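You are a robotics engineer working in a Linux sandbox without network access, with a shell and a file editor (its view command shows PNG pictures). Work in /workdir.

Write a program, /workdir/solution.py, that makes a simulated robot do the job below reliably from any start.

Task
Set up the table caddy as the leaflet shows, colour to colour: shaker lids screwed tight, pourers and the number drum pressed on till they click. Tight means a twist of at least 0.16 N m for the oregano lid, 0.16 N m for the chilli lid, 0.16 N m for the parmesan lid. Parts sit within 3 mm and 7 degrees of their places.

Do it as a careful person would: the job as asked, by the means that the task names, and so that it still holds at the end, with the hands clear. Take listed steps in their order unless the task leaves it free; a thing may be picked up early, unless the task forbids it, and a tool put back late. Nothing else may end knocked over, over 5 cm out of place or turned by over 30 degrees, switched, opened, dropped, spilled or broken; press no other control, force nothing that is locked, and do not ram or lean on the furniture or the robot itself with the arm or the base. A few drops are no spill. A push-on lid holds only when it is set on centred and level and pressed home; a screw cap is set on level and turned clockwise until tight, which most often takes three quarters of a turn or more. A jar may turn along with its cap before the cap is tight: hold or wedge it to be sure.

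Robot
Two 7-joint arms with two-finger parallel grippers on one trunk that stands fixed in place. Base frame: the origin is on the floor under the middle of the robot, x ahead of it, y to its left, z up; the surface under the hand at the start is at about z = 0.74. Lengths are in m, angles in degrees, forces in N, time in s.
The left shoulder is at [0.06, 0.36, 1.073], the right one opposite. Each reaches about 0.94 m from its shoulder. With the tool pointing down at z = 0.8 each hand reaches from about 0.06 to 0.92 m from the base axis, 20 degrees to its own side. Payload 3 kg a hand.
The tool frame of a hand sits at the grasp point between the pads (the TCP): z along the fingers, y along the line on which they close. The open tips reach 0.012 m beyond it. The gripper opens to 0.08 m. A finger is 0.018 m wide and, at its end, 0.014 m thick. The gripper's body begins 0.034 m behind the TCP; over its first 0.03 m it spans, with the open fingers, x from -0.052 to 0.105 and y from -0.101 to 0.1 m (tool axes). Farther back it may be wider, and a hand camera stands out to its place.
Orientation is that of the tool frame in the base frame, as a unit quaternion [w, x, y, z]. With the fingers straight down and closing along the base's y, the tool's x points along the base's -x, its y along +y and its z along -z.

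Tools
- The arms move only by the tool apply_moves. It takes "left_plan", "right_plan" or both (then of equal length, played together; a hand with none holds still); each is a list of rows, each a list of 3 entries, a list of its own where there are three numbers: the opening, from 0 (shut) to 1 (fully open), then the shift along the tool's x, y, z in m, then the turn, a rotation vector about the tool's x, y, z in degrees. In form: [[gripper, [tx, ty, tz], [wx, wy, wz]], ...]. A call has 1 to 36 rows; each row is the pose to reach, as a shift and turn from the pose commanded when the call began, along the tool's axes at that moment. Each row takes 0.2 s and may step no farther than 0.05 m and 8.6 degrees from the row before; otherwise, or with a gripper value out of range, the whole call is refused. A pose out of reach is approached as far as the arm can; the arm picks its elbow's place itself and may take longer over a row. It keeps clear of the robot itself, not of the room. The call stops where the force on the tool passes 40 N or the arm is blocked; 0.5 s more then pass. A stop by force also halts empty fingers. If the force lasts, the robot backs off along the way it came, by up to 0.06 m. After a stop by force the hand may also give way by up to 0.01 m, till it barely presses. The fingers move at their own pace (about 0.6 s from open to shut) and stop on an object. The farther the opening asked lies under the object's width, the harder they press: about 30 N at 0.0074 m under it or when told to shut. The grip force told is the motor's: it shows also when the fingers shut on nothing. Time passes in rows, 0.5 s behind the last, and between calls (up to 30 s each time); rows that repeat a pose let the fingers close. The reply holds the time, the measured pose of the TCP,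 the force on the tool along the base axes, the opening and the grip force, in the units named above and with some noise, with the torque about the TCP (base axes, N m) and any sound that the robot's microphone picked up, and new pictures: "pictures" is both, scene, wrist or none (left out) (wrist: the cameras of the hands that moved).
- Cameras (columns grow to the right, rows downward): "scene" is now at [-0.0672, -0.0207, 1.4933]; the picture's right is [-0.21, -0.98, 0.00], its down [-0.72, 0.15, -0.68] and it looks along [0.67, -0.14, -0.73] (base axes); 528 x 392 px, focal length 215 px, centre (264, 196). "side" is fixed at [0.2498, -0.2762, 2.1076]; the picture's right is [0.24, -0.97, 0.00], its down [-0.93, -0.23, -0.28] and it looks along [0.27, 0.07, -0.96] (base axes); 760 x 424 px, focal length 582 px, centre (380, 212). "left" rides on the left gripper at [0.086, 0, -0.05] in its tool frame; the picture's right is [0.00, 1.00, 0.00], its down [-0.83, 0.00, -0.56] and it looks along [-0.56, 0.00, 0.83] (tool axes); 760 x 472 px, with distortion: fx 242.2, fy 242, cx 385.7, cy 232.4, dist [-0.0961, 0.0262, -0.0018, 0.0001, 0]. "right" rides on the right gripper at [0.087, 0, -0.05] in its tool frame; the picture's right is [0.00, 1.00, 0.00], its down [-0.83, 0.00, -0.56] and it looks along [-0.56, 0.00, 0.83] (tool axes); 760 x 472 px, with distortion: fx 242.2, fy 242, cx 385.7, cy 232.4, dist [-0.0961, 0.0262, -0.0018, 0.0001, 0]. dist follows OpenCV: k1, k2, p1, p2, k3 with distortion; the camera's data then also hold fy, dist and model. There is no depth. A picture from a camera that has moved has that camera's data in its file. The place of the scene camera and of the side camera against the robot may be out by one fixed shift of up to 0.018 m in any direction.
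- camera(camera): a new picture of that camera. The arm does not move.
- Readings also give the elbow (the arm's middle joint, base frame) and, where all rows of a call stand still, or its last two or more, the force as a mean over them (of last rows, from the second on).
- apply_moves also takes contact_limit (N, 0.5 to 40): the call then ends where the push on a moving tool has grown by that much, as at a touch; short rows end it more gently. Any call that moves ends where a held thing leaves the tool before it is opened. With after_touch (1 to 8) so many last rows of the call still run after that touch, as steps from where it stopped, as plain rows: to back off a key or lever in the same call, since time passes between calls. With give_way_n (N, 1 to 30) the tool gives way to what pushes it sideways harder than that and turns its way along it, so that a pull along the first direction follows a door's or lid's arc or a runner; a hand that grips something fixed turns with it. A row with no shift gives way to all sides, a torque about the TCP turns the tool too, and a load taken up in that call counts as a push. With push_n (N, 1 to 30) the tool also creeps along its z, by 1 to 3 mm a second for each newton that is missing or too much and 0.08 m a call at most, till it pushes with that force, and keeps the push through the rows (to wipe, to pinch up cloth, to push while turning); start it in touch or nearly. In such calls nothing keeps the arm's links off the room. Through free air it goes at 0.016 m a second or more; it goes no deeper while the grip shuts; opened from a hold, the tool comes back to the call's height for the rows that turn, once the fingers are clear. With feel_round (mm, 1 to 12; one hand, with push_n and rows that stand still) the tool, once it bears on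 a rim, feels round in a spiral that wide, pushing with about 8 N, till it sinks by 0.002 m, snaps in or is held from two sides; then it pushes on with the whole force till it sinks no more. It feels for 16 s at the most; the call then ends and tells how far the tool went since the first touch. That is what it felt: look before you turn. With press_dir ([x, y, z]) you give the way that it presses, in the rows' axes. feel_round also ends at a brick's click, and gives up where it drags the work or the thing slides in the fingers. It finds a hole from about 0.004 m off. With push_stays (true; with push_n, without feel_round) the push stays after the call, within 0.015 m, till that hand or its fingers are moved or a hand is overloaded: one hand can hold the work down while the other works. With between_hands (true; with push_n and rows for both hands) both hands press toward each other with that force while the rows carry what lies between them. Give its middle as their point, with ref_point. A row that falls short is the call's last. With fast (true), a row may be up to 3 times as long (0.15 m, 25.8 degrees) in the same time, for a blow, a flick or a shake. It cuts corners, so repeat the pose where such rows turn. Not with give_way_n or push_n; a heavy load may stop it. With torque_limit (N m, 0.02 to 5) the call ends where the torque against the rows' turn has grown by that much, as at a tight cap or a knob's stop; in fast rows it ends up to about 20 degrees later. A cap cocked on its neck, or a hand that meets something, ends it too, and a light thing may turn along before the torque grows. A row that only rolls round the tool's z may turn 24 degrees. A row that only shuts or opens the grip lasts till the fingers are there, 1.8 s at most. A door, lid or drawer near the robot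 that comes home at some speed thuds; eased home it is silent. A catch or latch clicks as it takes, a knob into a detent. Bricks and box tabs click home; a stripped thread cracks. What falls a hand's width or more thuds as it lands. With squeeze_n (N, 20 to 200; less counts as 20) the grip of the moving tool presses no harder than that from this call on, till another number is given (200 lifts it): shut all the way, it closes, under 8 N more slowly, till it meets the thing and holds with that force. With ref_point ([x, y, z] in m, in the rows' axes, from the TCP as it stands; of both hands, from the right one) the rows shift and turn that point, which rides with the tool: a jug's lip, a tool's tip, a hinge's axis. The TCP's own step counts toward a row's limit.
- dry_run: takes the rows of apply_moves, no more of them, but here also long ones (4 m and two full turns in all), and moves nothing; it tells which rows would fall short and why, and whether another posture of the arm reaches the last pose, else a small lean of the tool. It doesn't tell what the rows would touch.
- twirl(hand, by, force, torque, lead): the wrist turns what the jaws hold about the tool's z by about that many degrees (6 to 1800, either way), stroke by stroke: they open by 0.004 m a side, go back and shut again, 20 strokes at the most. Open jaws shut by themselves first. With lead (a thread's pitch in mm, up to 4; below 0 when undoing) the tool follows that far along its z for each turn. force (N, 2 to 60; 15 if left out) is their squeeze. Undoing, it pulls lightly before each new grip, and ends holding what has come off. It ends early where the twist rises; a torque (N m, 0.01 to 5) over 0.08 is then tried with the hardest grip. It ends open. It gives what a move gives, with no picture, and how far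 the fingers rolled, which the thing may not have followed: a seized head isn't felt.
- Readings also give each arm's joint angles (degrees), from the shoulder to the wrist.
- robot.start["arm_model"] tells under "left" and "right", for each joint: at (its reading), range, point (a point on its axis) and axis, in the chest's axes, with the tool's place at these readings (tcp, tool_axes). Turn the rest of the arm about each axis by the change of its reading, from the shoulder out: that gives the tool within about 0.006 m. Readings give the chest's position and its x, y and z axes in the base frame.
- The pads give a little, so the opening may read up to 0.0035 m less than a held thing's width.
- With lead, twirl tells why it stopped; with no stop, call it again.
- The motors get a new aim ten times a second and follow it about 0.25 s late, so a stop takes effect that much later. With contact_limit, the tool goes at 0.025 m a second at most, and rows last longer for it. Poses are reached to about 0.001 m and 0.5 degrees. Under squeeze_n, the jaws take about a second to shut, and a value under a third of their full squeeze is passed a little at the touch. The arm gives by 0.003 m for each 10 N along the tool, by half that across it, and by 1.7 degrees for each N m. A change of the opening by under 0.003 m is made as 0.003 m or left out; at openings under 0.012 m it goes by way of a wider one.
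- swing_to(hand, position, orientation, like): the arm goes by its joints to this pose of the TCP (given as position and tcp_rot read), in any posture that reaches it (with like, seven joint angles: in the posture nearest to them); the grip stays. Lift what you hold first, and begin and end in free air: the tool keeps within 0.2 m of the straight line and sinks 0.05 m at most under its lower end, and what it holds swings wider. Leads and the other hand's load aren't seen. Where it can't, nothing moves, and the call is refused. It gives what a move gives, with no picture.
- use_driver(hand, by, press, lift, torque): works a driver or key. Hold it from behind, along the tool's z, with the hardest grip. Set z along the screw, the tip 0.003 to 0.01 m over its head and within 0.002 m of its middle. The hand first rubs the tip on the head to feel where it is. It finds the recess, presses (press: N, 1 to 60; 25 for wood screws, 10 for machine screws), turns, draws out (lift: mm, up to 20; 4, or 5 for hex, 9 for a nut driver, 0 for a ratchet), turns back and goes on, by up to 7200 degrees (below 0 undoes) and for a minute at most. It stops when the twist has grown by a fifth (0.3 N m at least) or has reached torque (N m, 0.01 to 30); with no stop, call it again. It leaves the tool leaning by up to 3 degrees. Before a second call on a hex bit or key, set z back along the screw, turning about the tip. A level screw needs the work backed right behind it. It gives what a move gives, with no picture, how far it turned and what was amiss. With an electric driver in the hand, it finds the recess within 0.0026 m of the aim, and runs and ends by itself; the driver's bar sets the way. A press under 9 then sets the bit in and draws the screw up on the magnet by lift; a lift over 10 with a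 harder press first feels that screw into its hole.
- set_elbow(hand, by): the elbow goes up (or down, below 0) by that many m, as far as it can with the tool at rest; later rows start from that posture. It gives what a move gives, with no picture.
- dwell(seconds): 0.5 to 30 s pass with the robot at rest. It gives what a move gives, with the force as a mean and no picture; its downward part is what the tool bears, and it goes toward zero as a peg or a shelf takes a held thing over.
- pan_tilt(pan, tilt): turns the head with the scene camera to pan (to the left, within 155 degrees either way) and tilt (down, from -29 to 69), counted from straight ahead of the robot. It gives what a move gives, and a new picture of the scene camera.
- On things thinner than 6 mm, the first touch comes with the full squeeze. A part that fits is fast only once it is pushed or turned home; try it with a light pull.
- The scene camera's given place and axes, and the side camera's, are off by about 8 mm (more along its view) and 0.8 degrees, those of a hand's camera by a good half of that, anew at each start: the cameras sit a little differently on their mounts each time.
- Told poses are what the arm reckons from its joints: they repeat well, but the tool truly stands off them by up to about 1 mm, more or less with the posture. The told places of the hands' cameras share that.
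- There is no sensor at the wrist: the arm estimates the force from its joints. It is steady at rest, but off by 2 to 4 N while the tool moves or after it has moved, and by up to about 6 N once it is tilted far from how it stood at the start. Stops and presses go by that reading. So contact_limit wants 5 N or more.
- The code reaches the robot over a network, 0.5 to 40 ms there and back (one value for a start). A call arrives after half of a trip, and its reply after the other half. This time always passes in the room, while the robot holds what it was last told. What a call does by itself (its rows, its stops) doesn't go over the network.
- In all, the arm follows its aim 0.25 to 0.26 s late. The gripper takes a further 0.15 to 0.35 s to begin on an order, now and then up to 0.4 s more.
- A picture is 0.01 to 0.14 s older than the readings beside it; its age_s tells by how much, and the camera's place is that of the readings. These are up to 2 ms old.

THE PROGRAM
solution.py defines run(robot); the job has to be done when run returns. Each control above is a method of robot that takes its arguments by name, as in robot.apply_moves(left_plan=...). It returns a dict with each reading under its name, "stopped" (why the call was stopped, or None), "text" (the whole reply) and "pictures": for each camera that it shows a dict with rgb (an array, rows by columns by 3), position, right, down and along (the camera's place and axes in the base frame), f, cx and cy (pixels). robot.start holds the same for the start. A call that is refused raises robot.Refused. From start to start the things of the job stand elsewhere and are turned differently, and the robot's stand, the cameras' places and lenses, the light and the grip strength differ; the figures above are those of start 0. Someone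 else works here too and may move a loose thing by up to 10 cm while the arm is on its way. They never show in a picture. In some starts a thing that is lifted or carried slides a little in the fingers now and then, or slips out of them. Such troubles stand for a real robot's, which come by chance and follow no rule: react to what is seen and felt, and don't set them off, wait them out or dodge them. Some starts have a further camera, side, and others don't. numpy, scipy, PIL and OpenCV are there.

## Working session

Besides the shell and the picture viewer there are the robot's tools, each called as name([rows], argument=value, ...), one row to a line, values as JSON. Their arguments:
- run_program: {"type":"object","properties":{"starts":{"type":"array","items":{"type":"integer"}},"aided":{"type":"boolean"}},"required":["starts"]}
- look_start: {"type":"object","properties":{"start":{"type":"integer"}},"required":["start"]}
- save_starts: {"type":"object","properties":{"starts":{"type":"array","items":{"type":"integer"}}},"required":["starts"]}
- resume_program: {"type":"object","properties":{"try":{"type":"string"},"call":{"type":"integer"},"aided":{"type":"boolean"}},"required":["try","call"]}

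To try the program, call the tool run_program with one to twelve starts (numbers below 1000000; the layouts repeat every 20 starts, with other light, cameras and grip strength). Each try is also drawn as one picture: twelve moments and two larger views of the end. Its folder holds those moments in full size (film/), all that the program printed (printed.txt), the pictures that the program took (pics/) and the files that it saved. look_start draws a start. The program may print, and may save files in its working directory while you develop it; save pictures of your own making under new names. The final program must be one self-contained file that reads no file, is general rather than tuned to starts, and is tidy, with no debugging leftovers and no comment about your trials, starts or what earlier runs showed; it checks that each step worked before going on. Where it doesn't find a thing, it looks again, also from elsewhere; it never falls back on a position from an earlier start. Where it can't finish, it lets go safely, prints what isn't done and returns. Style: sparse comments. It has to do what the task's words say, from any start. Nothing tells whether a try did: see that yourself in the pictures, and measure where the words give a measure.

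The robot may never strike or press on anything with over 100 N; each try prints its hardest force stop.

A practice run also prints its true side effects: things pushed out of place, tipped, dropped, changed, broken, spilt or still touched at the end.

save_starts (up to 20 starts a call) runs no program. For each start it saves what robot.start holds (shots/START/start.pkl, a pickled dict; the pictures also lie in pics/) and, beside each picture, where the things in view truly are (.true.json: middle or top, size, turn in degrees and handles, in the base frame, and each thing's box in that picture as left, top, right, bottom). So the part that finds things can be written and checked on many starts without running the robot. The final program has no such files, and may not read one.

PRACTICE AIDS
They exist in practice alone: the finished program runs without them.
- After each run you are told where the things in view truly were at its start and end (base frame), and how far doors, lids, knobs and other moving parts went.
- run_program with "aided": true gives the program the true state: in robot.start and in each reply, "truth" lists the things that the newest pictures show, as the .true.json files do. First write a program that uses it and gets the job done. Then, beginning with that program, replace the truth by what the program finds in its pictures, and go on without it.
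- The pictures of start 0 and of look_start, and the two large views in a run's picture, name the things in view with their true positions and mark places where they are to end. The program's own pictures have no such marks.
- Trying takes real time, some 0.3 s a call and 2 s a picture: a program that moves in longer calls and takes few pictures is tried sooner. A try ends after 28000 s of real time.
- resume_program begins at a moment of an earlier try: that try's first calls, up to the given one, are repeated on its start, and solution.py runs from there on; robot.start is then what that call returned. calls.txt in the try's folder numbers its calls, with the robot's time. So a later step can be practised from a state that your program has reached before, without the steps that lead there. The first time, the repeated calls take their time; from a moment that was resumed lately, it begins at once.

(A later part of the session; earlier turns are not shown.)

View /workdir/v/a.png

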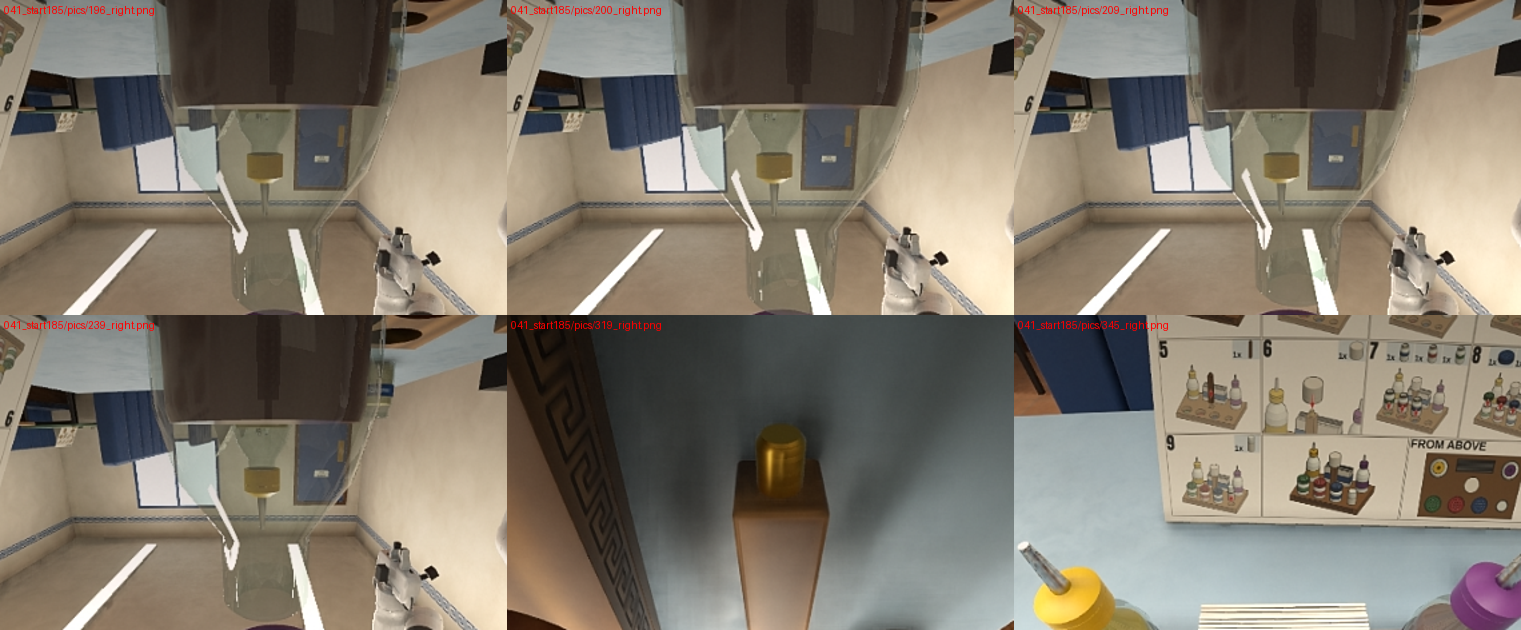

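```bash
cd /workdir && ls runs | head -40 | tr '\n' ' '; echo; grep -l "moment" runs/0[01]*/solution.py | head -20; echo; grep -n "torque_limit\|twirl" runs/010_start17/solution.py; tail -60 runs/010_start17/solution.py; echo ----; cat runs/010_start17/printed.txt | head -70; cat dev/harness.py
```

```text
002_start4 003_start4 004_start0 005_start12 005_start17 006_start17 007_start17 008_start17 009_start17 010_start17 011_start17 012_start1 012_start11 012_start13 012_start16 012_start18 012_start19 012_start2 012_start3 012_start4 012_start6 012_start8 012_start9 014_start0 014_start13 014_start17 014_start4 014_start7 015_start0 015_start13 015_start17 015_start2 015_start4 015_start9 016_start0 017_start0 017_start11 017_start2 017_start4 017_start8 
runs/005_start12/solution.py
runs/005_start17/solution.py
runs/006_start17/solution.py
runs/007_start17/solution.py
runs/008_start17/solution.py
runs/009_start17/solution.py
runs/010_start17/solution.py
runs/011_start17/solution.py
runs/012_start1/solution.py
runs/012_start11/solution.py
runs/012_start13/solution.py
runs/012_start16/solution.py
runs/012_start18/solution.py
runs/012_start19/solution.py
runs/012_start2/solution.py
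runs/012_start3/solution.py
runs/012_start4/solution.py
runs/012_start6/solution.py
runs/012_start8/solution.py
runs/012_start9/solution.py

167:        R.go(R=tool(50,0),astep=8); r=R.go(R=tool(-15,0),astep=2,torque_limit=lim); brief(R,'lim%.2f'%lim,1); R.p=np.array([0.516,0.0922,z-0.008])
WELLS=np.array([[-.098,.048,.02465],[.098,.048,.02465],[-.098,-.048,.02267],[-.033,-.048,.02267],[.033,-.048,.02267],[.098,-.048,.01668]])
RECTS=np.array([[0,0.006,.0103,.0103],[0,.056,.05144,.01644],[0,0,.135,.084]])
def caddy_model():
    P=[];T=[];N=[];K=[]
    for x,y,r in WELLS:
        a=np.linspace(0,2*np.pi,40,endpoint=False); c,s=np.cos(a),np.sin(a)
        P.append(np.stack([x+r*c,y+r*s,0*a],1));T.append(np.stack([-s,c,0*a],1));N.append(np.stack([c,s,0*a],1));K+=[0]*40
    for j,(x,y,a,b) in enumerate(RECTS):
        for n in ([1,0],[-1,0],[0,1],[0,-1]):
            n=np.array(n+[0.]); t=np.array([-n[1],n[0],0]); L=abs(t@[a,b,0])-0.002; u=np.linspace(-L,L,max(6,int(L/0.003)))
            P.append(np.array([x,y,0])+n*[a,b,0]+u[:,None]*t);T.append(np.tile(t,(len(u),1)));N.append(np.tile(n,(len(u),1)));K+=[j//2]*len(u)
    return np.vstack(P),np.vstack(T),np.vstack(N),np.array(K)
def fit_caddy(pics,x,free=np.r_[0,1,2,4:10],reaches=(14,8,4,2,2)):
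    from scipy.optimize import least_squares
    V=[View(p) for p in pics]; P0,T0,N0,K=caddy_model(); x=np.array(x,float)
    def world(x): R=rz(x[2]); return P0@R.T+[x[0],x[1],x[3]],T0@R.T,N0@R.T
    for reach in reaches:
        obs=[]
        for v in V:
            v.set(x[4:10]); P,T,N=world(x); im=v.rgb.astype(np.float32)
            ok0,u0,n0=edges(v,im[...,0],np.stack([P,T],1),N,reach,minstep=5)
            ok1,u1,n1=edges(v,im[...,2]-im[...,0],np.stack([P,T],1),N,reach,minstep=8)
            obs.append((np.where(K==0,ok0,ok1&(((P-v.p)*N).sum(1)>0)),np.where(K[:,None]==0,u0,u1),n0))
        def res(y):
            z=x.copy(); z[free]=y; P,T,N=world(z); out=[]
            for v,(ok,u,n) in zip(V,obs):
                v.set(z[4:10]); out.append(((v.proj(P[ok])-u[ok])*n[ok]).sum(1))
            return np.concatenate(out)
        s=least_squares(res,x[free],loss='cauchy',f_scale=max(0.3,reach/6),x_scale='jac'); x[free]=s.x
    print('caddy',len(s.fun),np.median(abs(s.fun)).round(3),x[:4],x[4:7]*1000,np.degrees(x[7:10]))
    return x
def run(robot):
    robot=Rec(robot)
    try: main(robot)
    finally: save()
def brief(R,tag,n=8):
    r=R.robot.last
    extra=[l for l in r['text'].split('\n') if not l.startswith(('left_','right_','chest','head','time_s','left joints','right joints','pictures'))]
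    M=[];Ml=[];F=[]
    for i in range(n):
        r=R.robot.dwell(seconds=0.5); M.append(R.get('moment')); Ml.append(r['left_moment']); F.append(r.get('right_mean force',R.get('contact_force')))
    T={t['name']:t for t in r['truth']}; a,b,c=T['oregano shaker'],T['oregano lid'],T['table caddy']
    print(len(LOG),tag,'F',np.mean(F,0).round(1),'M',np.mean(M,0)[2].round(3),np.mean(Ml,0)[2].round(3),'sh',a['yaw'],a['tilt'],'lid',b['yaw'],b['centre'][2],'rel',(b['yaw']-a['yaw']-126)%-360,[e[:70] for e in extra])
def main(robot):
    R=Arm(robot,'right'); L=Arm(robot,'left'); R.g=0
    R.R=tool(-30,30); z=R.get('position')[2]+0.0003
    R.p=np.array([0.5165,0.092,R.get('position')[2]-0.0082])
    R.go([0.5165,0.092,z],step=0.003); R.go(g=0.8,hold=1); R.go(R=tool(20,0)); R.go([0.516,0.0922,0.8255],R=tool(20,0),astep=4,hold=1); z=0.8255
    R.go(g=0,hold=2); R.go([0.516,0.0922,z-0.008],step=0.002,hold=1); az=20
    for lim in (0.05,0.09,0.13,0.17):
        R.go(R=tool(50,0),astep=8); r=R.go(R=tool(-15,0),astep=2,torque_limit=lim); brief(R,'lim%.2f'%lim,1); R.p=np.array([0.516,0.0922,z-0.008])
        R.go(R=tool(-15,0),astep=8)
    R.go(R=tool(35,0),astep=8); brief(R,'undone',1)
    R.go([0.516,0.0922,z+0.15],step=0.01); R.go([0.5165,0.03,z+0.15],tool(60,0)); brief(R,'lifted',2)
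    T={t['name']:t for t in robot.last['truth']}; s=np.array(T['oregano shaker']['centre'])
    Rt=tool(-70,90); L.swing(s+Rt@[0,0,-0.14],Rt); L.go(s-[0,0,0.01],step=0.02,hold=1); L.go(g=0,hold=3); L.show('held')
    az=60
    for k in range(15):
        az-=6
        R.go(R=tool(az,0),astep=3,hold=1); brief(R,'az%d'%az,3)
----
9 lim0.05 F [0.7 0.8 1.3] M -0.07 -0.03 sh -49.0 0 lid -65.0 0.821 rel -142.0 ['stopped in row 3 (right hand): the torque grew by the amount asked; th']
13 lim0.09 F [0.3 0.  0.4] M 0.1 0.04 sh -55.0 0 lid -67.0 0.821 rel -138.0 ['stopped in row 4 (right hand): the torque grew by the amount asked; th']
17 lim0.13 F [ 0.6 -0.1 -0.6] M 0.09 0.08 sh -84.0 0 lid -99.0 0.821 rel -141.0 ['stopped in row 20 (right hand): the torque grew by the amount asked; t']
21 lim0.17 F [0.8 0.1 0.7] M -0.09 0.05 sh -117.0 0 lid -128.0 0.821 rel -137.0 []
24 undone F [ 0.2 -1.2  0.7] M 0.01 0.0 sh -69.0 0 lid -78.0 0.821 rel -135.0 []
28 lifted F [ 0.1 -0.6  0. ] M -0.09 0.005 sh -45.0 1 lid -53.0 0.979 rel -134.0 []
swing [  89.  -96. -105.  161.   25.   -1. -131.] [  89.  -96. -106.  161.   20.   -1. -128.] [-0.0172  0.043  -0.4   ]
[31] held t=271.6 p=[0.5173 0.0319 0.934 ] dev=[ 0.3 -0.1  0. ] F=[-0.64, -2.25, 0.65] M=[-0.2  -0.08  0.11] w=0.0432 g=24.4 [] []
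35 az54 F [ 1.3 -0.6 -0.7] M 0.047 0.09 sh -45.0 0 lid -59.0 0.979 rel -140.0 []
39 az48 F [ 0.6 -0.2 -1.4] M -0.027 0.18 sh -44.0 0 lid -65.0 0.979 rel -147.0 []
43 az42 F [ 0.4 -0.9 -1.9] M -0.043 0.173 sh -45.0 0 lid -71.0 0.979 rel -152.0 []
47 az36 F [ 1.1 -0.6 -0. ] M -0.01 0.127 sh -45.0 0 lid -77.0 0.978 rel -158.0 []
51 az30 F [-1.6  0.  -1.7] M -0.02 0.05 sh -45.0 0 lid -83.0 0.979 rel -164.0 []
55 az24 F [-0.6  0.3 -1.8] M 0.23 -0.08 sh -45.0 0 lid -89.0 0.979 rel -170.0 []
59 az18 F [-0.4 -0.5 -1.2] M 0.257 -0.047 sh -45.0 0 lid -94.0 0.979 rel -175.0 []
63 az12 F [-0.5  1.9 -2.1] M 0.207 -0.207 sh -45.0 0 lid -99.0 0.979 rel -180.0 []
67 az6 F [0.2 0.9 0.2] M 0.04 0.053 sh -45.0 0 lid -99.0 0.978 rel -180.0 []
71 az0 F [ 1.2 -0.2 -0.5] M 0.75 -0.73 sh -47.0 0 lid -101.0 0.978 rel -180.0 []
75 az-6 F [-0.9 -0.2 -0.8] M 0.277 -0.38 sh -47.0 0 lid -101.0 0.978 rel -180.0 []
79 az-12 F [ 1.   1.2 -0.4] M 0.27 -0.347 sh -47.0 0 lid -101.0 0.978 rel -180.0 []
83 az-18 F [-0.4  0.3  0.6] M -0.003 -0.137 sh -47.0 0 lid -101.0 0.978 rel -180.0 []
87 az-24 F [0.4 1.2 0.1] M 0.187 -0.29 sh -47.0 0 lid -101.0 0.978 rel -180.0 []
91 az-30 F [ 0.5 -0.6  0.4] M 0.457 -0.61 sh -48.0 0 lid -102.0 0.978 rel -180.0 []


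# ================= dev harness =================
import pickle, time, traceback, os
np.set_printoptions(precision=1, suppress=True, linewidth=220)
H = dict(log=[], looks=[], truth={}, n=0, t=0, job=None, phase='')


def say(*a):
    with open('dev.txt', 'a') as f: print(f"[{H['n']} {H['t']:.0f}s]", *a, file=f)


_print = print
def print(*a, **k):
    if 'file' not in k:
        say('PRINT', *a)
        import sys
        e = sys.exc_info()[1]
        if e is not None and not isinstance(e, Trouble): say('TRACEBACK', traceback.format_exc())
    _print(*a, **k)


class Rec:
    def __init__(s, robot):
        s.__dict__.update(robot=robot, start=robot.start, Refused=robot.Refused)
        for t in robot.start.get('truth', []): H['truth'][t['name']] = t

    def __getattr__(s, n):
        if n.startswith('__'): raise AttributeError(n)
        def f(**kw):
            H['n'] += 1
            try: r = getattr(s.robot, n)(**kw)
            except s.Refused as e:
                say('REFUSED', n, e); H['n'] -= 1; raise
            H['t'] = r.get('time_s', H['t'])
            for t in r.get('truth', []): H['truth'][t['name']] = dict(t, n=H['n'])
            H['log'].append((H['n'], n, kw, {k: v for k, v in r.items() if k != 'pictures'}))
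            if n != 'camera':
                extra = [l for l in r['text'].split('\n') if not l.startswith(('left_', 'right_', 'chest', 'head', 'time_s', 'left joints', 'right joints', 'pictures')) and 'changed by as much' not in l]
                extra = [l for l in extra if 'stops so far' not in l]
                if extra: say('   >', n, ' | '.join(extra)[:260])
            return r
        return f


def terr(body, pose=None):
    t = H['truth'].get(body.name)
    pose = body.pose if pose is None else pose
    if not t or pose is None: return '?'
    d = (carry(pose, np.array([[0, 0, body.height / 2]]))[0] - t['centre']) * 1e3
    return f"{d} tilt {tilt_of(pose):.1f}/{t['tilt']}" + ('' if H['n'] - t.get('n', 0) < 2 else ' (old)')


def wrap(cls, name, before=None, after=None):
    old = getattr(cls, name)
    def new(self, *a, **k):
        if before: before(self, *a, **k)
        r = old(self, *a, **k)
        if after: after(self, r, *a, **k)
        return r
    setattr(cls, name, new)


def snap(arm, view):
    sc = H['job'].scene
    H['looks'].append(dict(n=H['n'], side=arm.side, hand=view.hand.copy(), opening=view.opening, mount=arm.camera.mount.copy(), phase=H['phase'],
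        balance=arm.camera.balance, poses={k: None if b.pose is None else b.pose.copy() for k, b in sc.bodies.items()}, load=arm.load and arm.load.name, grasp=arm.grasp,
        placed=[k for k, b in sc.bodies.items() if b.placed], truth=dict(H['truth']), table=sc.table))


def phase(label):
    def f(self, *a, **k): H['phase'] = label
    return f


def lean_of(p): return np.degrees(np.arctan2(-p[2, 0], -p[2, 2]))
def head_of(p): return np.degrees(np.arctan2(-p[0, 1], p[1, 1]))


def checkpoint(job, part):
    say('=====', part.name)
    keep = [(a.robot, a.camera.palette) for a in job.arms]; robot = job.robot; job.robot = None
    over = {k: job.__dict__.pop(k) for k in ('survey', 'make_room', 'install') if k in job.__dict__}
    for a in job.arms: a.robot = a.camera.palette = None
    try:
        import io
        class P(pickle.Pickler):
            def persistent_id(s, o): return o.__name__ if isinstance(o, type) and globals().get(o.__name__) is o and o.__module__ == Job.__module__ else None
        with open(f"state_{H['n']}.pkl", 'wb') as f: P(f).dump(job)
    except Exception as e: say('no checkpoint', e)
    for a, k in zip(job.arms, keep): a.robot, a.camera.palette = k
    job.robot = robot; job.__dict__.update(over)


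def restore(path, robot):
    class U(pickle.Unpickler):
        def persistent_load(s, n): return globals()[n]
    job = U(open(path, 'rb')).load()
    cube = np.stack(np.meshgrid(*[np.arange(64) * 4 + 1.5] * 3, indexing="ij"), -1).reshape(-1, 3)
    for a in job.arms:
        a.robot = robot; a.camera.palette = (255 * classify(cube, a.camera.balance)).astype(np.uint8)
    fresh = make_parts()
    for k, p in job.scene.parts.items():
        keep = {x: getattr(p, x) for x in ('pose', 'placed', 'relayed', 'tight', 'faint', 'progress', 'dropped') if hasattr(p, x)}
        p.__dict__.update(fresh[k].__dict__); p.__dict__.update(keep)
    return job


def after_lower(job, h, arm, target, *a, **k):
    p = arm.load; T = H['truth']; s = ''
    if p and p.name in T and p.base in T:
        b = T[p.base]; g = carry(frame(b['centre'], (0, 0, b['yaw'])), p.seat[None, :3, 3])[0]
        d = (np.array(T[p.name]['centre']) - g) * 1e3; y = target[:3, 1]
        s = f"true off x {d @ np.cross((0, 0, 1), y):.1f} y {d @ y:.1f} z {T[p.name]['centre'][2]} tilt {T[p.name]['tilt']}"
    say(f'  lower h={h * 1e3:.1f}', 'stop' if arm.stopped else 'free', 'dev', (arm.pose - target)[:2, 3] * 1e3, 'F', arm.force, s)


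def instrument():
    wrap(Arm, 'look', after=lambda arm, v: snap(arm, v))
    wrap(Job, 'install', before=checkpoint)
    wrap(Job, 'survey', after=lambda j, r: say('survey', '; '.join(f"{''.join(w[:2] for w in k.split())} {terr(b).split(' tilt')[0]}" for k, b in j.scene.bodies.items())))
    wrap(Job, 'hunt', before=lambda j, p, *a: (say('HUNT', p.name), phase('hunt')(j)), after=lambda j, r, p, *a: say(' hunted', terr(p)))
    wrap(Scene, 'shows', before=phase('review'), after=lambda s, r, p, v: r or say(' UNSEEN', p.name, len(v)))
    wrap(Job, 'pick', before=lambda j, p, pl: (phase('pick ' + p.name)(j), say(f' pick {p.name} {pl.arm.side} cost {pl.cost:.1f} lean {lean_of(pl.start.pose):.0f}>{lean_of(pl.end.pose):.0f} head {head_of(pl.start.pose):.0f}>{head_of(pl.end.pose):.0f}')))
    wrap(Job, 'take_over', before=lambda j, a, p, g: (phase('closed ' + p.name)(j), say(f'  closed w={a.width}', terr(p))), after=lambda j, r, a, p, g: say('  grasp', terr(p, a.pose @ a.grasp), f'seen {a.seen.share:.2f}/{a.seen.traced}', steps_of(a.seen.pose @ inverse(a.grasp)) * ([1e3] * 3 + [1] * 3)))
    wrap(Job, 'seat', before=lambda j, pl: phase('seat ' + pl.arm.load.name)(j))
    wrap(Job, 'set_down', before=lambda j, arm, *a: (phase('down ' + arm.load.name)(j), say('  set down')))
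    wrap(Job, 'screw', before=lambda j, p: phase('screw ' + p.name)(j), after=lambda j, r, p: say('  screwed', H['truth'].get(p.name, {}).get('centre')))
    wrap(Scene, 'load_in_view', after=lambda s, f, a, v, g, r: a.seen is not None and H['phase'][:6] != 'closed' and say(f'   load {f.share:.2f}/{f.traced}', steps_of(f.pose @ inverse(a.seen.pose)) * ([1e3] * 3 + [1] * 3), terr(a.load, v.hand @ a.grasp)))
    wrap(Scene, 'measure', after=lambda s, f, b, v, *a, **k: H['phase'][:4] in ('seat', 'scre') and all(b is not x.load for x in H['job'].arms) and say(f'   {b.kind} {f.share:.2f}/{f.traced} moved', (f.pose - b.pose)[:3, 3] * 1e3, terr(b, f.pose)))
    wrap(Job, 'lower', after=after_lower)
    wrap(Job, 'press_home', after=lambda j, r, a, *x: a.load.kind in ('pourer', 'drum') and say('  press', r, a.force, H['truth'].get(a.load.name, {}).get('centre'), 'est', terr(a.load, a.pose @ a.grasp)))
    wrap(Arm, 'follow', after=lambda a, r, *x, **k: 'push_n' in k and H['phase'][:4] == 'scre' and say('   stroke z', a.pose[2, 3], a.force, [(t['centre'], t['yaw']) for t in (H['truth'].get(H['phase'][6:]), H['truth'].get(H['phase'][6:-3] + 'shaker')) if t]))
    wrap(Job, 'straighten', before=lambda j, p: phase('scre2 ' + p.name)(j), after=lambda j, r, p: say('  upright', [(t['centre'], t['tilt']) for t in (H['truth'].get(p.name), H['truth'].get(p.base)) if t], 'caddy', terr(j.scene.caddy)))
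    wrap(Job, 'turn_over', before=lambda j, a: (say('TURN OVER'), phase('turn')(j)), after=lambda j, r, a: say(' turned over'))
    wrap(Planner, 'detour', after=lambda p, r, *a: say('DETOUR', bool(r)))
    wrap(Job, 'recover', before=lambda j, b: (say('RECOVER'), phase('recover')(j)))
    wrap(Job, 'make_room', before=phase('room'))
    wrap(Job, 'draw_caddy', after=lambda j, r, *a: say('drawn', terr(j.scene.caddy), H['truth'].get('table caddy')))
    wrap(Job, 'clear_away', before=lambda j, p, *a: say(' aside', p.name))
    oldsettle, oldconfirm = Matcher.settle, Scene.confirm
    def confirm(s, part, views, *a):
        rec = []; before = part.pose
        Matcher.settle = lambda m, p: (rec.append(oldsettle(m, p)), rec[-1])[1]
        try: ok = oldconfirm(s, part, views, *a)
        finally: Matcher.settle = oldsettle
        d = np.linalg.norm((part.pose - before)[:3, 3])
        if not a or not ok or d > .005: say('   confirm', part.name, ok, f'{rec[0][0]:.2f}/{max(r[0] for r in rec):.2f}' if rec else 'unseen', f'moved {d * 1e3:.0f}', terr(part))
        return ok
    Scene.confirm = confirm
    old = Job.__init__
    def init(self, robot):
        H['job'] = self
        if not RESUME: old(self, robot)
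        else:
            self.__dict__.update(restore(RESUME, robot).__dict__)
            self.survey = self.make_room = lambda *a: None; self.robot = robot
    Job.__init__ = init


real_run = run


def run(robot):
    instrument(); t0 = time.process_time()
    if RESUME: H['n'] = int(RESUME.split('_')[-1][:-4])
    try: real_run(Rec(robot))
    except Exception: traceback.print_exc(file=__import__('sys').stdout)
    finally:
        say('cpu', round(time.process_time() - t0))
        pickle.dump(dict(log=H['log'], looks=H['looks']), open('log.pkl', 'wb'))


def playback(run_name, last):
    """Answers the calls up to last from an earlier run's log."""
    import glob, json
    from PIL import Image
    data = pickle.load(open(f'/workdir/runs/{run_name}/log.pkl', 'rb'))
    log = {e[0]: e for e in data['log']}; looks = [k['n'] for k in data['looks']]
    files = sorted((x for x in glob.glob(f'/workdir/runs/{run_name}/pics/*.png') if '/000_' not in x), key=lambda x: int(x.split('/')[-1].split('_')[0]))
    old = Rec.__getattr__
    def get(s, n):
        real = old(s, n)
        def f(**kw):
            if H['n'] >= last: return real(**kw)
            H['n'] += 1; k, name, _, r = log[H['n']]; assert name == n, (k, name, n)
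            r = dict(r)
            for t in r.get('truth', []): H['truth'][t['name']] = dict(t, n=H['n'])
            if n == 'camera':
                f_ = files[looks.index(k) - len(looks)]
                pic = json.load(open(f_[:-3] + 'json')); pic['rgb'] = np.array(Image.open(f_).convert('RGB')); r['pictures'] = {kw['camera']: pic}
            return r
        return f
    Rec.__getattr__ = get
```

```bash
cd /workdir && sed -n 1,92p solution.py; sed -n 315,412p solution.py
```

```text
"""Sets up the table caddy in the leaflet's order, guided by the wrist cameras."""
from collections import namedtuple
from itertools import cycle, product

import cv2
import numpy as np
from scipy.ndimage import gaussian_filter, gaussian_filter1d, maximum_filter
from scipy.spatial.transform import Rotation

cv2.setNumThreads(1)
RANDOM = np.random.default_rng(0)

TABLE = 0.74
DECK, WELL_FLOOR = 0.026, 0.008
RIM, RIM_WIDTH = (0, 0.0782, 0.025), 0.0116  # where the caddy can be pinched, behind the napkin slot
WELLS = {  # x, y in the caddy's frame, then the half sides of a slot or the radius of a round well
    "oil cruet": (-0.098, 0.048, 0, 0, 0.02465),
    "vinegar cruet": (0.098, 0.048, 0, 0, 0.02465),
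    "napkin bundle": (0, 0.056, 0.05144, 0.01644, 0),
    "number post": (0, 0.006, 0.0103, 0.0103, 0),
    "oregano shaker": (-0.098, -0.048, 0, 0, 0.02267),
    "chilli shaker": (-0.033, -0.048, 0, 0, 0.02267),
    "parmesan shaker": (0.033, -0.048, 0, 0, 0.02267),
    "toothpick dispenser": (0.098, -0.048, 0, 0, 0.01668),
}
LIQUIDS, SPICES = ("oil", "vinegar"), ("oregano", "chilli", "parmesan")
SIDE_LEANS = (45, 55, 65, 75, 90, 110, -65, -75, -90, -110, -130)
ORDER = ["oil cruet", "vinegar cruet", "oil pourer", "vinegar pourer", "napkin bundle", "number post", "number drum",
         "chilli shaker", "parmesan shaker", "oregano shaker", "chilli lid", "parmesan lid", "oregano lid",
         "toothpick dispenser"]
COLOURS = {"oil": "yellow", "vinegar": "purple", "oregano": "green", "chilli": "red", "parmesan": "blue"}
FILLINGS = {"oregano": "olive", "chilli": "rust", "parmesan": "cream"}


# ---------------------------------------------------------------- geometry

def frame(position=(0, 0, 0), rotation=(0, 0, 0)):
    """Poses (4 x 4) from positions and rotation vectors in degrees."""
    position, rotation = np.broadcast_arrays(np.asarray(position, float), np.asarray(rotation, float))
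    pose = np.zeros(position.shape[:-1] + (4, 4))
    turns = Rotation.from_rotvec(rotation.reshape(-1, 3).copy(), degrees=True)
    pose[..., :3, :3] = turns.as_matrix().reshape(position.shape + (3,))
    pose[..., :3, 3] = position
    pose[..., 3, 3] = 1
    return pose


def frame_along(position, axes):
    return frame(position, Rotation.from_matrix(np.transpose(axes)).as_rotvec(degrees=True))


def up(height):
    return frame(np.multiply.outer(height, (0, 0, 1)))


def spin(degrees):
    return frame(rotation=np.multiply.outer(degrees, (0, 0, 1)))


def pitch(degrees):
    return frame(rotation=np.multiply.outer(degrees, (0, 1, 0)))


def tool(heading, lean):
    """Fingers down, then tipped forward by lean (the camera sinks) and turned to heading."""
    return spin(heading) @ pitch(180 - np.asarray(lean))


inverse = np.linalg.inv


def carry(pose, points):
    return points @ np.swapaxes(pose[..., :3, :3], -1, -2) + pose[..., None, :3, 3]


def steps_of(pose):
    """The shift and the rotation vector in degrees of one pose."""
    return np.r_[pose[:3, 3], Rotation.from_matrix(pose[:3, :3]).as_rotvec(degrees=True)]


def unit(vectors):
    return vectors / (np.linalg.norm(vectors, axis=-1, keepdims=True) + 1e-12)


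def tilt_of(pose):
    return np.degrees(np.arccos(np.clip(pose[..., 2, 2], -1, 1)))


def ramp(value, low, high):
    return np.clip((value - low) / (high - low), 0, 1)


class Part(Body):
    """A body that goes onto a base: seat is its place there, and entry how far it sinks to get there.

    width: how wide it is where it was last gripped. faint: it is there, though close pictures show it poorly.
    progress: how far a lid had turned, and how far it had sunk, after each stroke.
    """

    def __init__(self, name, solids, width, base=None, seat=0, entry=DECK - WELL_FLOOR, **traits):
        super().__init__(name, solids, **traits)
        self.width, self.base, self.entry = width, base or "table caddy", entry
        self.relayed = self.tight = self.faint = self.dropped = self.skewed = False
        self.progress = None
        self.seat = up(seat) if base else frame((*WELLS[name][:2], WELL_FLOOR))
        self.skin = np.vstack([solid.skin() for solid in solids])
        self.grips = []

    def allow(self, heights, leans, offsets=(0,), best=10, cost=0, width=None):
        """Adds the ways to hold it that keep the palm and the camera off it and the fingertips off the table."""
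        width = width or self.width
        for height, lean, offset in product(heights, leans, offsets):
            if abs(lean) < 45:
                height = max(height, tip_depth(lean) + 0.002)
            else:
                offset -= np.sign(lean) * max(0, tip_depth(90 - abs(lean)) + 0.002 - width / 2)
            pose = frame((offset, 0, height)) @ tool(0, lean)
            if min(solid.gap(carry(pose, HAND)).min() for solid in self.solids) > 0.003:
                self.grips.append(Grip(pose, width, cost + abs(lean - best) / 30 + 10 * abs(offset)))
        return self

    def allow_fallen(self, *heights):
        """Adds grips from the side, for when it has fallen over."""
        return self.allow(heights, SIDE_LEANS, best=60, cost=8, width=2 * self.key.r)

    def allow_skewed(self):
        """Adds grips that take it askew, for when it lies where the palm has no room square to it."""
        self.skewed = True
        length = self.key.high if self.kind == "pourer" else self.height
        sideways = [grip for grip in self.grips if tilt_of(grip.pose) < 120]
        for grip, skew in product(sideways, (-55, -38, -20, 20, 38, 55)):
            cos, sin = np.cos(np.radians(skew)), abs(np.sin(np.radians(skew)))
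            width = min(grip.width * cos + length * sin, (grip.width + 0.018 * sin) / cos)
            pose = frame(grip.pose[:3, 3], (skew, 0, 0)) @ frame(-grip.pose[:3, 3]) @ grip.pose
            if width < 0.06:
                self.grips.append(Grip(pose, width, grip.cost + 8 + abs(skew) / 20))


def make_parts():
    """The parts in the order in which they are looked for, the most distinct ones first."""
    parts = [Part("napkin bundle", [
        Solid(0, 0.036, a=0.05, b=0.015, side="white"), Solid(0.036, 0.06, a=0.05, b=0.015, side="blue"),
        Solid(0.06, 0.085, a=0.05, b=0.015, side="white", ends="white")], 0.03, turns=2)
        .allow([0.075], range(-40, 21, 10), np.arange(-4, 5) * 0.008, best=0)]
    for fill in SPICES:
        colour = COLOURS[fill]
        parts.append(Part(fill + " lid", [Solid(0, 0.016, 0.0225, side=colour, ends=colour)], 0.045,
                          fill + " shaker", 0.069, 0.007).allow([0], (-40, -30, -20, -10, 0, 10, 18, 25)))
    for fill in LIQUIDS:
        parts.append(Part(fill + " cruet", [
            Solid(0.005, 0.0365, 0.024, side="filled"), Solid(0.0365, 0.064, 0.0243, side=COLOURS[fill]),
            Solid(0.064, 0.085, 0.024, side="filled"), Solid(0, 0.095, 0.024),
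            Solid(0.095, 0.108, 0.019), Solid(0.108, 0.13, 0.011)], 0.022)
            .allow([0.123], range(-20, 31, 10), best=15).allow_fallen(0.05, 0.065))
    for fill in SPICES:
        parts.append(Part(fill + " shaker", [
            Solid(0.005, 0.031, 0.022, side="filled"), Solid(0.031, 0.047, 0.0223, side=COLOURS[fill]),
            Solid(0.047, 0.058, 0.022, side="filled"), Solid(0.057, 0.057, 0.0194, ends=FILLINGS[fill]),
            Solid(0, 0.064, 0.022), Solid(0.064, 0.076, 0.019)], 0.044)
            .allow((0.062, 0.068), range(-40, 41, 10)).allow_fallen(0.04, 0.054))
    for fill in LIQUIDS:
        parts.append(Part(fill + " pourer", [
            Solid(0, 0.019, 0.015, side=COLOURS[fill], ends=COLOURS[fill]),
            Solid(0.024, 0.052, 0.001, side="filled"), Solid(0.019, 0.052, 0.0023)], 0.03,
            fill + " cruet", 0.117, 0.013, tilts=(90, 111)).allow([0.011], SIDE_LEANS, best=45))
    parts.append(Part("number post", [
        Solid(0, 0.13, a=0.01, b=0.01, side="wood", ends="wood"), Solid(0.13, 0.142, 0.004, side="yellow")], 0.02,
        turns=4, tilts=(90,)).allow([0.118], range(-20, 31, 10))
        .allow((0.015, 0.04, 0.065, 0.085, 0.1, 0.118), SIDE_LEANS, best=45))
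    parts.append(Part("number drum", [Solid(0, 0.04, 0.021, side="white", ends="white")], 0.042,
                      "number post", 0.13, 0.012).allow([0.026], range(-30, 31, 10)).allow_fallen(0.026))
    parts.append(Part("toothpick dispenser", [
        Solid(0, 0.05, 0.016, side="white"), Solid(0.05, 0.064, 0.013, side="filled"),
        Solid(0.05, 0.072, 0.016)], 0.032)
        .allow([0.054], range(-40, 41, 10)).allow_fallen(0.036, 0.054))
    return {part.name: part for part in parts}


# ---------------------------------------------------------------- vision

GRID, EDGE_WEIGHT = 0.005, 0.15
SWELL = 0.6  # by how many pixels blur and shading may make a whole outline look wider or narrower
TABLE_COLOUR = np.array([0.87, 1, 1.11])
HUES = {  # hue, how far it may be off, least saturation
    "red": (2, 12, 0.3), "wood": (28, 11, 0.25), "yellow": (50, 9, 0.35),
    "green": (135, 35, 0.18), "blue": (219, 14, 0.33), "purple": (292, 28, 0.25),
    "olive": (80, 22, 0.04), "rust": (11, 11, 0.12), "cream": (51, 11, 0.06),
}
TINTS = [*HUES, "white", "table", "filled", "light"]
```

```bash
cd /workdir && sed -n 728,760p solution.py; sed -n 976,1122p solution.py; sed -n 1241,1302p solution.py; ls shots | head -30 | tr '\n' ' '; tail -3 runs/041_start188/calls.txt runs/041_start186/calls.txt runs/041_start180/calls.txt
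```

```text
class Chain:
    """The kinematics of one arm, for many postures at once; joint angles are in radians."""

    def __init__(self, start, side):
        model, chest = start["arm_model"][side], np.array(start["chest position"])
        self.zero, self.limits = np.radians(model["at"]), np.radians(model["range"])
        self.limits[3, 0] = np.radians(30)  # the elbow is straight here
        self.points, self.axes = model["point"] + chest, unit(np.array(model["axis"]))
        self.cross = np.array([np.cross(np.eye(3), axis) for axis in self.axes])
        self.tcp = frame_along(model["tcp"] + chest, model["tool_axes"])

    def forward(self, joints):
        """The poses of the TCP, and a point on each joint's axis with its direction."""
        pose = np.tile(np.eye(4), (len(joints), 1, 1))
        points, axes = [], []
        angles = (joints - self.zero).T[..., None, None]
        for point, axis, cross, angle in zip(self.points, self.axes, self.cross, angles):
            points.append(pose[:, :3, :3] @ point + pose[:, :3, 3])
            axes.append(pose[:, :3, :3] @ axis)
            turn = np.eye(3) + np.sin(angle) * cross + (1 - np.cos(angle)) * (cross @ cross)
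            pose[:, :3, :3] = pose[:, :3, :3] @ turn
            pose[:, :3, 3] = points[-1] - pose[:, :3, :3] @ point
        return pose @ self.tcp, np.stack(points, 1), np.stack(axes, 1)

    def links(self, joints):
        """Centres of balls that cover the arm from the shoulder to the flange."""
        pose, points, _ = self.forward(joints)
        stops = [points[:, 1], points[:, 3], points[:, 5], points[:, 6], pose[:, :3, 3] - 0.18 * pose[:, :3, 2]]
        return np.concatenate([np.linspace(a, b, count + 1, axis=1)[:, 1:]
                               for a, b, count in zip(stops, stops[1:], (4, 7, 2, 1))], 1)

    def guess(self, poses):
        joints = np.tile(HOME, (len(poses), 1))
    def postures(self, arm, poses, costs, part=None):
        """Adds the cost of reaching each pose from above to its cost, and gives the postures."""
        costs, joints = costs.copy(), np.zeros((len(poses), 7))
        for unlucky, pose in self.mishaps:
            if unlucky is arm:
                costs += 5 * ramp(np.linalg.norm((poses - pose) * (1, 1, 1, 6), axis=(1, 2)), 0.9, 0.3)
        wrists = poses[:, :3, 3] - 0.2 * poses[:, :3, 2]
        open_ = np.isfinite(costs) & (np.linalg.norm(wrists - arm.chain.points[1], axis=1) < 0.83)
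        costs[~open_] = np.inf
        if open_.any():
            joints[open_], reached = arm.chain.solve(poses[open_])
            raised, lifted = arm.chain.solve(up(0.1) @ poses[open_], joints[open_], 8)
            both = np.vstack([joints[open_], raised])
            tight = np.max([np.where(gap > 0.001, 3 * ramp(gap, 0.04, 0) ** 2, blocked_by(body))
                            for body, gap in self.arm_gaps(arm, both, part).items()], 0)
            effort = arm.chain.strain(both).reshape(2, -1).max(0) + tight.reshape(2, -1).max(0)
            costs[open_] += np.where(reached & lifted, effort, np.inf)
        return costs, joints

    def holds(self, part, pose, play):
        """All ways to have a hand on the part at this pose: for each arm, arrays by grip and by turn of the part."""
        turns = spin(np.arange(0, 360, 360 / (part.turns or 36)))
        poses = np.array([pose @ turns @ grip.pose for grip in part.grips])
        flat, widths = poses.reshape(-1, 4, 4), np.repeat([grip.width for grip in part.grips], len(turns))
        level = (abs(flat[:, 2, 1]) < 0.08) & (flat[:, 2, 2] < 0.1)
        costs = np.full(len(flat), np.inf)
        for width in set(widths[level]):
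            chosen = level & (widths == width)
            costs[chosen] = self.crowding(flat[chosen], width + play, part)
        result = {}
        for arm in self.arms:
            cost, joints = self.postures(arm, flat, costs, part)
            result[arm] = cost.reshape(poses.shape[:2]), poses, joints.reshape(*poses.shape[:2], 7)
        return result

    def pair(self, part, starts, ends):
        """The plans that take the part from one set of holds to another with one grip, best first."""
        plans = []
        for arm, (k, grip) in product(self.arms, enumerate(part.grips)):
            cost_a, poses_a, joints_a, cost_b, poses_b, joints_b = (item[k] for item in starts[arm] + ends[arm])
            approach = np.linalg.norm(joints_a - arm.joints, axis=1)
            travel = np.linalg.norm(joints_a[:, None] - joints_b, axis=2) + 0.3 * approach[:, None]
            total = grip.cost + cost_a[:, None] + cost_b + 0.3 * travel
            i, j = np.unravel_index(total.argmin(), total.shape)
            if np.isfinite(total[i, j]):
                start, end = Station(poses_a[i], joints_a[i]), Station(poses_b[j], joints_b[j])
                plans.append(Plan(total[i, j], arm, start, end, grip.width))
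        return sorted(plans, key=lambda plan: plan.cost)

    def free_poses(self, part, table, tilt, shun=None):
        """Resting poses at roomy spots of the table, the handiest first."""
        lying = tilt % 180 > 0
        spots = plane(TABLE + 0.008, (0.55, 0), (0.22, 0.5))[::4, ::4].reshape(-1, 3)
        spots = spots[[inside(table, spot) > 0.03 + lying * part.height / 2 for spot in spots]]
        room = self.least_gap(spots[:, None], [part], 0.13) - (part.height * 0.6 if lying else part.radius)
        costs = np.linalg.norm(spots - part.centre(), axis=1) + np.hypot(spots[:, 0] - 0.52, spots[:, 1] / 2) - 6 * room
        costs[room < 0.025] = np.inf
        if shun is not None:
            costs[np.linalg.norm(spots[:, None, :2] - shun[:, :2], axis=2).min(1) < 0.15] = np.inf
        for _ in range(4):
            spot = spots[costs.argmin()]
            if np.isfinite(costs.min()):
                for heading in np.arange(0, 360, 45) if lying or part.turns else [0]:
                    yield frame(spot * (1, 1, 0), (0, 0, heading)) @ part.stance(tilt)
            costs[np.linalg.norm(spots - spot, axis=1) < 0.15] = np.inf

    def routable(self, part, plans):
        """The first plan along which the part can be reached and carried."""
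        for plan in plans[:12]:
            if (self.route(plan.arm, plan.arm.station, plan.start)
                    and self.route(plan.arm, plan.start, plan.end, part, inverse(plan.start.pose) @ part.pose)):
                return plan
        return None

    def transfer(self, part, goal, table):
        """The next move of a part, and whether it ends at the goal or at a spot where it is to be gripped anew."""
        starts, ends = self.holds(part, part.pose, PICK_PLAY), self.holds(part, goal, RELEASE_PLAY)
        direct = self.routable(part, self.pair(part, starts, ends))
        floor = least_cost(starts) + least_cost(ends) + RELAY_COST
        if np.isfinite(floor) and (not direct or not part.relayed and direct.cost > floor + 2):
            relays = []
            for tilt in {0, round(tilt_of(part.pose))}:
                for pose in self.free_poses(part, table, tilt):
                    middles = self.holds(part, pose, PICK_PLAY)
                    first, second = self.pair(part, starts, middles), self.pair(part, middles, ends)
                    if second:
                        relays += [plan._replace(cost=plan.cost + second[0].cost + RELAY_COST) for plan in first[:2]]
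            relay = self.routable(part, sorted(relays, key=lambda plan: plan.cost))
            if relay and (not direct or relay.cost < direct.cost):
                return relay, False
        if direct:
            return direct, True
        if part.skewed or tilt_of(part.pose) < 45:
            raise Trouble("no way to take it to its place")
        part.allow_skewed()
        return self.transfer(part, goal, table)

    def aside(self, part, table, shun):
        """A move that takes a part away from the points to be shunned."""
        starts = self.holds(part, part.pose, PICK_PLAY)
        plans = [plan for pose in self.free_poses(part, table, round(tilt_of(part.pose)), shun)
                 for plan in self.pair(part, starts, self.holds(part, pose, PICK_PLAY))[:2]]
        plan = self.routable(part, sorted(plans, key=lambda plan: plan.cost))
        if not plan or plan.cost > IN_THE_WAY:
            raise Trouble(f"the {part.name} is in the way")
        return plan

    def hand_over(self, giver, taker, table):
        """How the part passes end for end to the taker, who sets it down.

        Gives the stations of both hands as they meet, the taker's station at the table and the part's pose there.
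        """
        part, held = giver.load, inverse(giver.grasp)
        upright = next(k for k, grip in enumerate(part.grips) if tilt_of(grip.pose) > 179)
        heading = np.degrees(np.arctan2(-held[0, 1], held[1, 1]))
        places = frame(MEETING, (-90 * giver.sign, 0, 0)) @ spin(np.tile(np.arange(0, 360, 15), 2))
        flipped = places @ up(part.height) @ pitch(180) @ spin(np.repeat((90, -90), len(places) // 2))
        poses = places @ spin(-heading) @ held, flipped @ part.grips[upright].pose
        costs, joints = zip(*(self.postures(arm, hands, self.crowding(hands, FULL_OPENING, part), part)
                              for arm, hands in zip((giver, taker), poses)))
        best = sum(costs).argmin()
        for pose in self.free_poses(part, table, 0) if np.isfinite(sum(costs)[best]) else []:
            cost, hands, postures = (item[upright] for item in self.holds(part, pose, PICK_PLAY)[taker])
            k = (cost + 0.3 * np.linalg.norm(postures - joints[1][best], axis=1)).argmin()
            if cost[k] < IN_THE_WAY:
                return *(Station(a[best], b[best]) for a, b in zip(poses, joints)), Station(hands[k], postures[k]), pose
        raise Trouble("no way to turn it over")

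    def stroke(self, lid):
        """The best clockwise stroke with both fingertips on top of the lid, as a plan, and its angle."""
        best, angle = Plan(np.inf, None, None, None), 0
        headings = np.arange(0, -360, -5)
        for lean in (-40, -30, -20, -10, 0, 10, 20, 30, 38):
            poses = up(lid.height + tip_depth(lean)) @ frame(lid.pose[:3, 3]) @ tool(headings, lean)
            crowding = self.crowding(up(-0.004) @ poses, TIP_OPENING, lid)
            for arm in self.arms:
                costs, joints = self.postures(arm, poses, crowding)
                costs[arm.chain.margins(joints)[:, 6] < 12] = np.inf
                jumps = abs(np.roll(joints, -1, 0) - joints).max(1) > 0.35
                for first, count in product(np.flatnonzero(costs < IN_THE_WAY), range(2, 21)):
                    span = (first + np.arange(count + 1)) % len(headings)
                    cost = costs[span].max() + 80 / count + 0.5 * np.linalg.norm(joints[first] - arm.joints)
                    if cost < best.cost and not jumps[span[:-1]].any():
                        best, angle = Plan(cost, arm, *(Station(poses[k], joints[k]) for k in span[[0, -1]])), 5 * count
        return best, angle

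    def rehearse(self, pose):
class Scene:
    """Where everything is, kept up to date from the wrist pictures."""

    def __init__(self):
        self.parts = make_parts()
        self.caddy, self.leaflet = Caddy(self.parts), Leaflet()
        self.bodies = {body.name: body for body in (self.caddy, self.leaflet, *self.parts.values())}
        self.table = None

    def others(self, body):
        return [other for other in self.bodies.values() if other is not body and other.pose is not None]

    def seek(self, body, views, **area):
        """The score of the best resting pose of a body in the views, and that pose."""
        return max((find(body, views, self.others(body), tilt, self.table, **area) for tilt in body.tilts),
                   key=lambda item: item[0])

    def find_caddy(self, views):
        """Finds the caddy, with whatever sits in it. The first find also calibrates the camera roughly."""
        caddy, last = self.caddy, self.caddy.pose
        loose = [body for body in self.others(caddy) if not body.placed]
        for pose in (find(caddy, some, loose, 0, self.table)[1] for some in (views, views[-1:])):
            if pose is not None and last is None:
                caddy.pose = pose
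                if self.calibrate(views) > 0.6:
                    return True
                caddy.pose, views[0].camera.mount = None, views[0].camera.told_mount
            elif pose is not None:
                self.shift(caddy, pose)
                fit = self.measure(caddy, views, CADDY_SIGMA, reaches=(14, 10, 6, 3))
                self.shift(caddy, fit.pose if fit.share > 0.3 else last)
                if fit.share > 0.3:
                    return True
        return False

    def find_leaflet(self, views):
        """Finds the leaflet, which stands somewhere behind the caddy and faces the robot."""
        for view in views:
            view.hide([self.caddy])
        matcher = Matcher(self.leaflet, views, self.leaflet.stance(0))
        behind = frame(self.caddy.pose[:3, 3] + (0.33, 0, 0), (0, 0, -90))
        rough = [matcher.search(behind, (0.06, 0.1, 0, 0, 0, 6), rounds=1, count=1000) for _ in range(4)]
        poses = np.array([matcher.search(pose, (0.01, 0.04, 0, 0, 0, 3), rounds=5) for pose in rough])
        self.leaflet.pose = poses[matcher.rate(poses).argmax()]

    def find_parts(self, views):
        """Finds the plainest parts first, since each find rules out look-alikes of the rest."""
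        for least, part in product((0.65, SURE, LIKELY), self.parts.values()):
            if part.pose is None:
                score, pose = self.seek(part, views)
                part.pose = pose if score > least else None

    def goal(self, part):
        return self.bodies[part.base].pose @ part.seat

    def shift(self, body, pose):
        """Moves a body along with all that sits on it."""
        for part in self.parts.values():
            if part.placed and part.base == body.name:
                self.shift(part, pose @ inverse(body.pose) @ part.pose)
        body.pose = pose

0 1 10 11 12 13 14 15 16 17 18 19 2 20 21 22 23 24 25 26 27 28 29 3 30 31 32 33 34 35 tail: option used in invalid context -- 3
```

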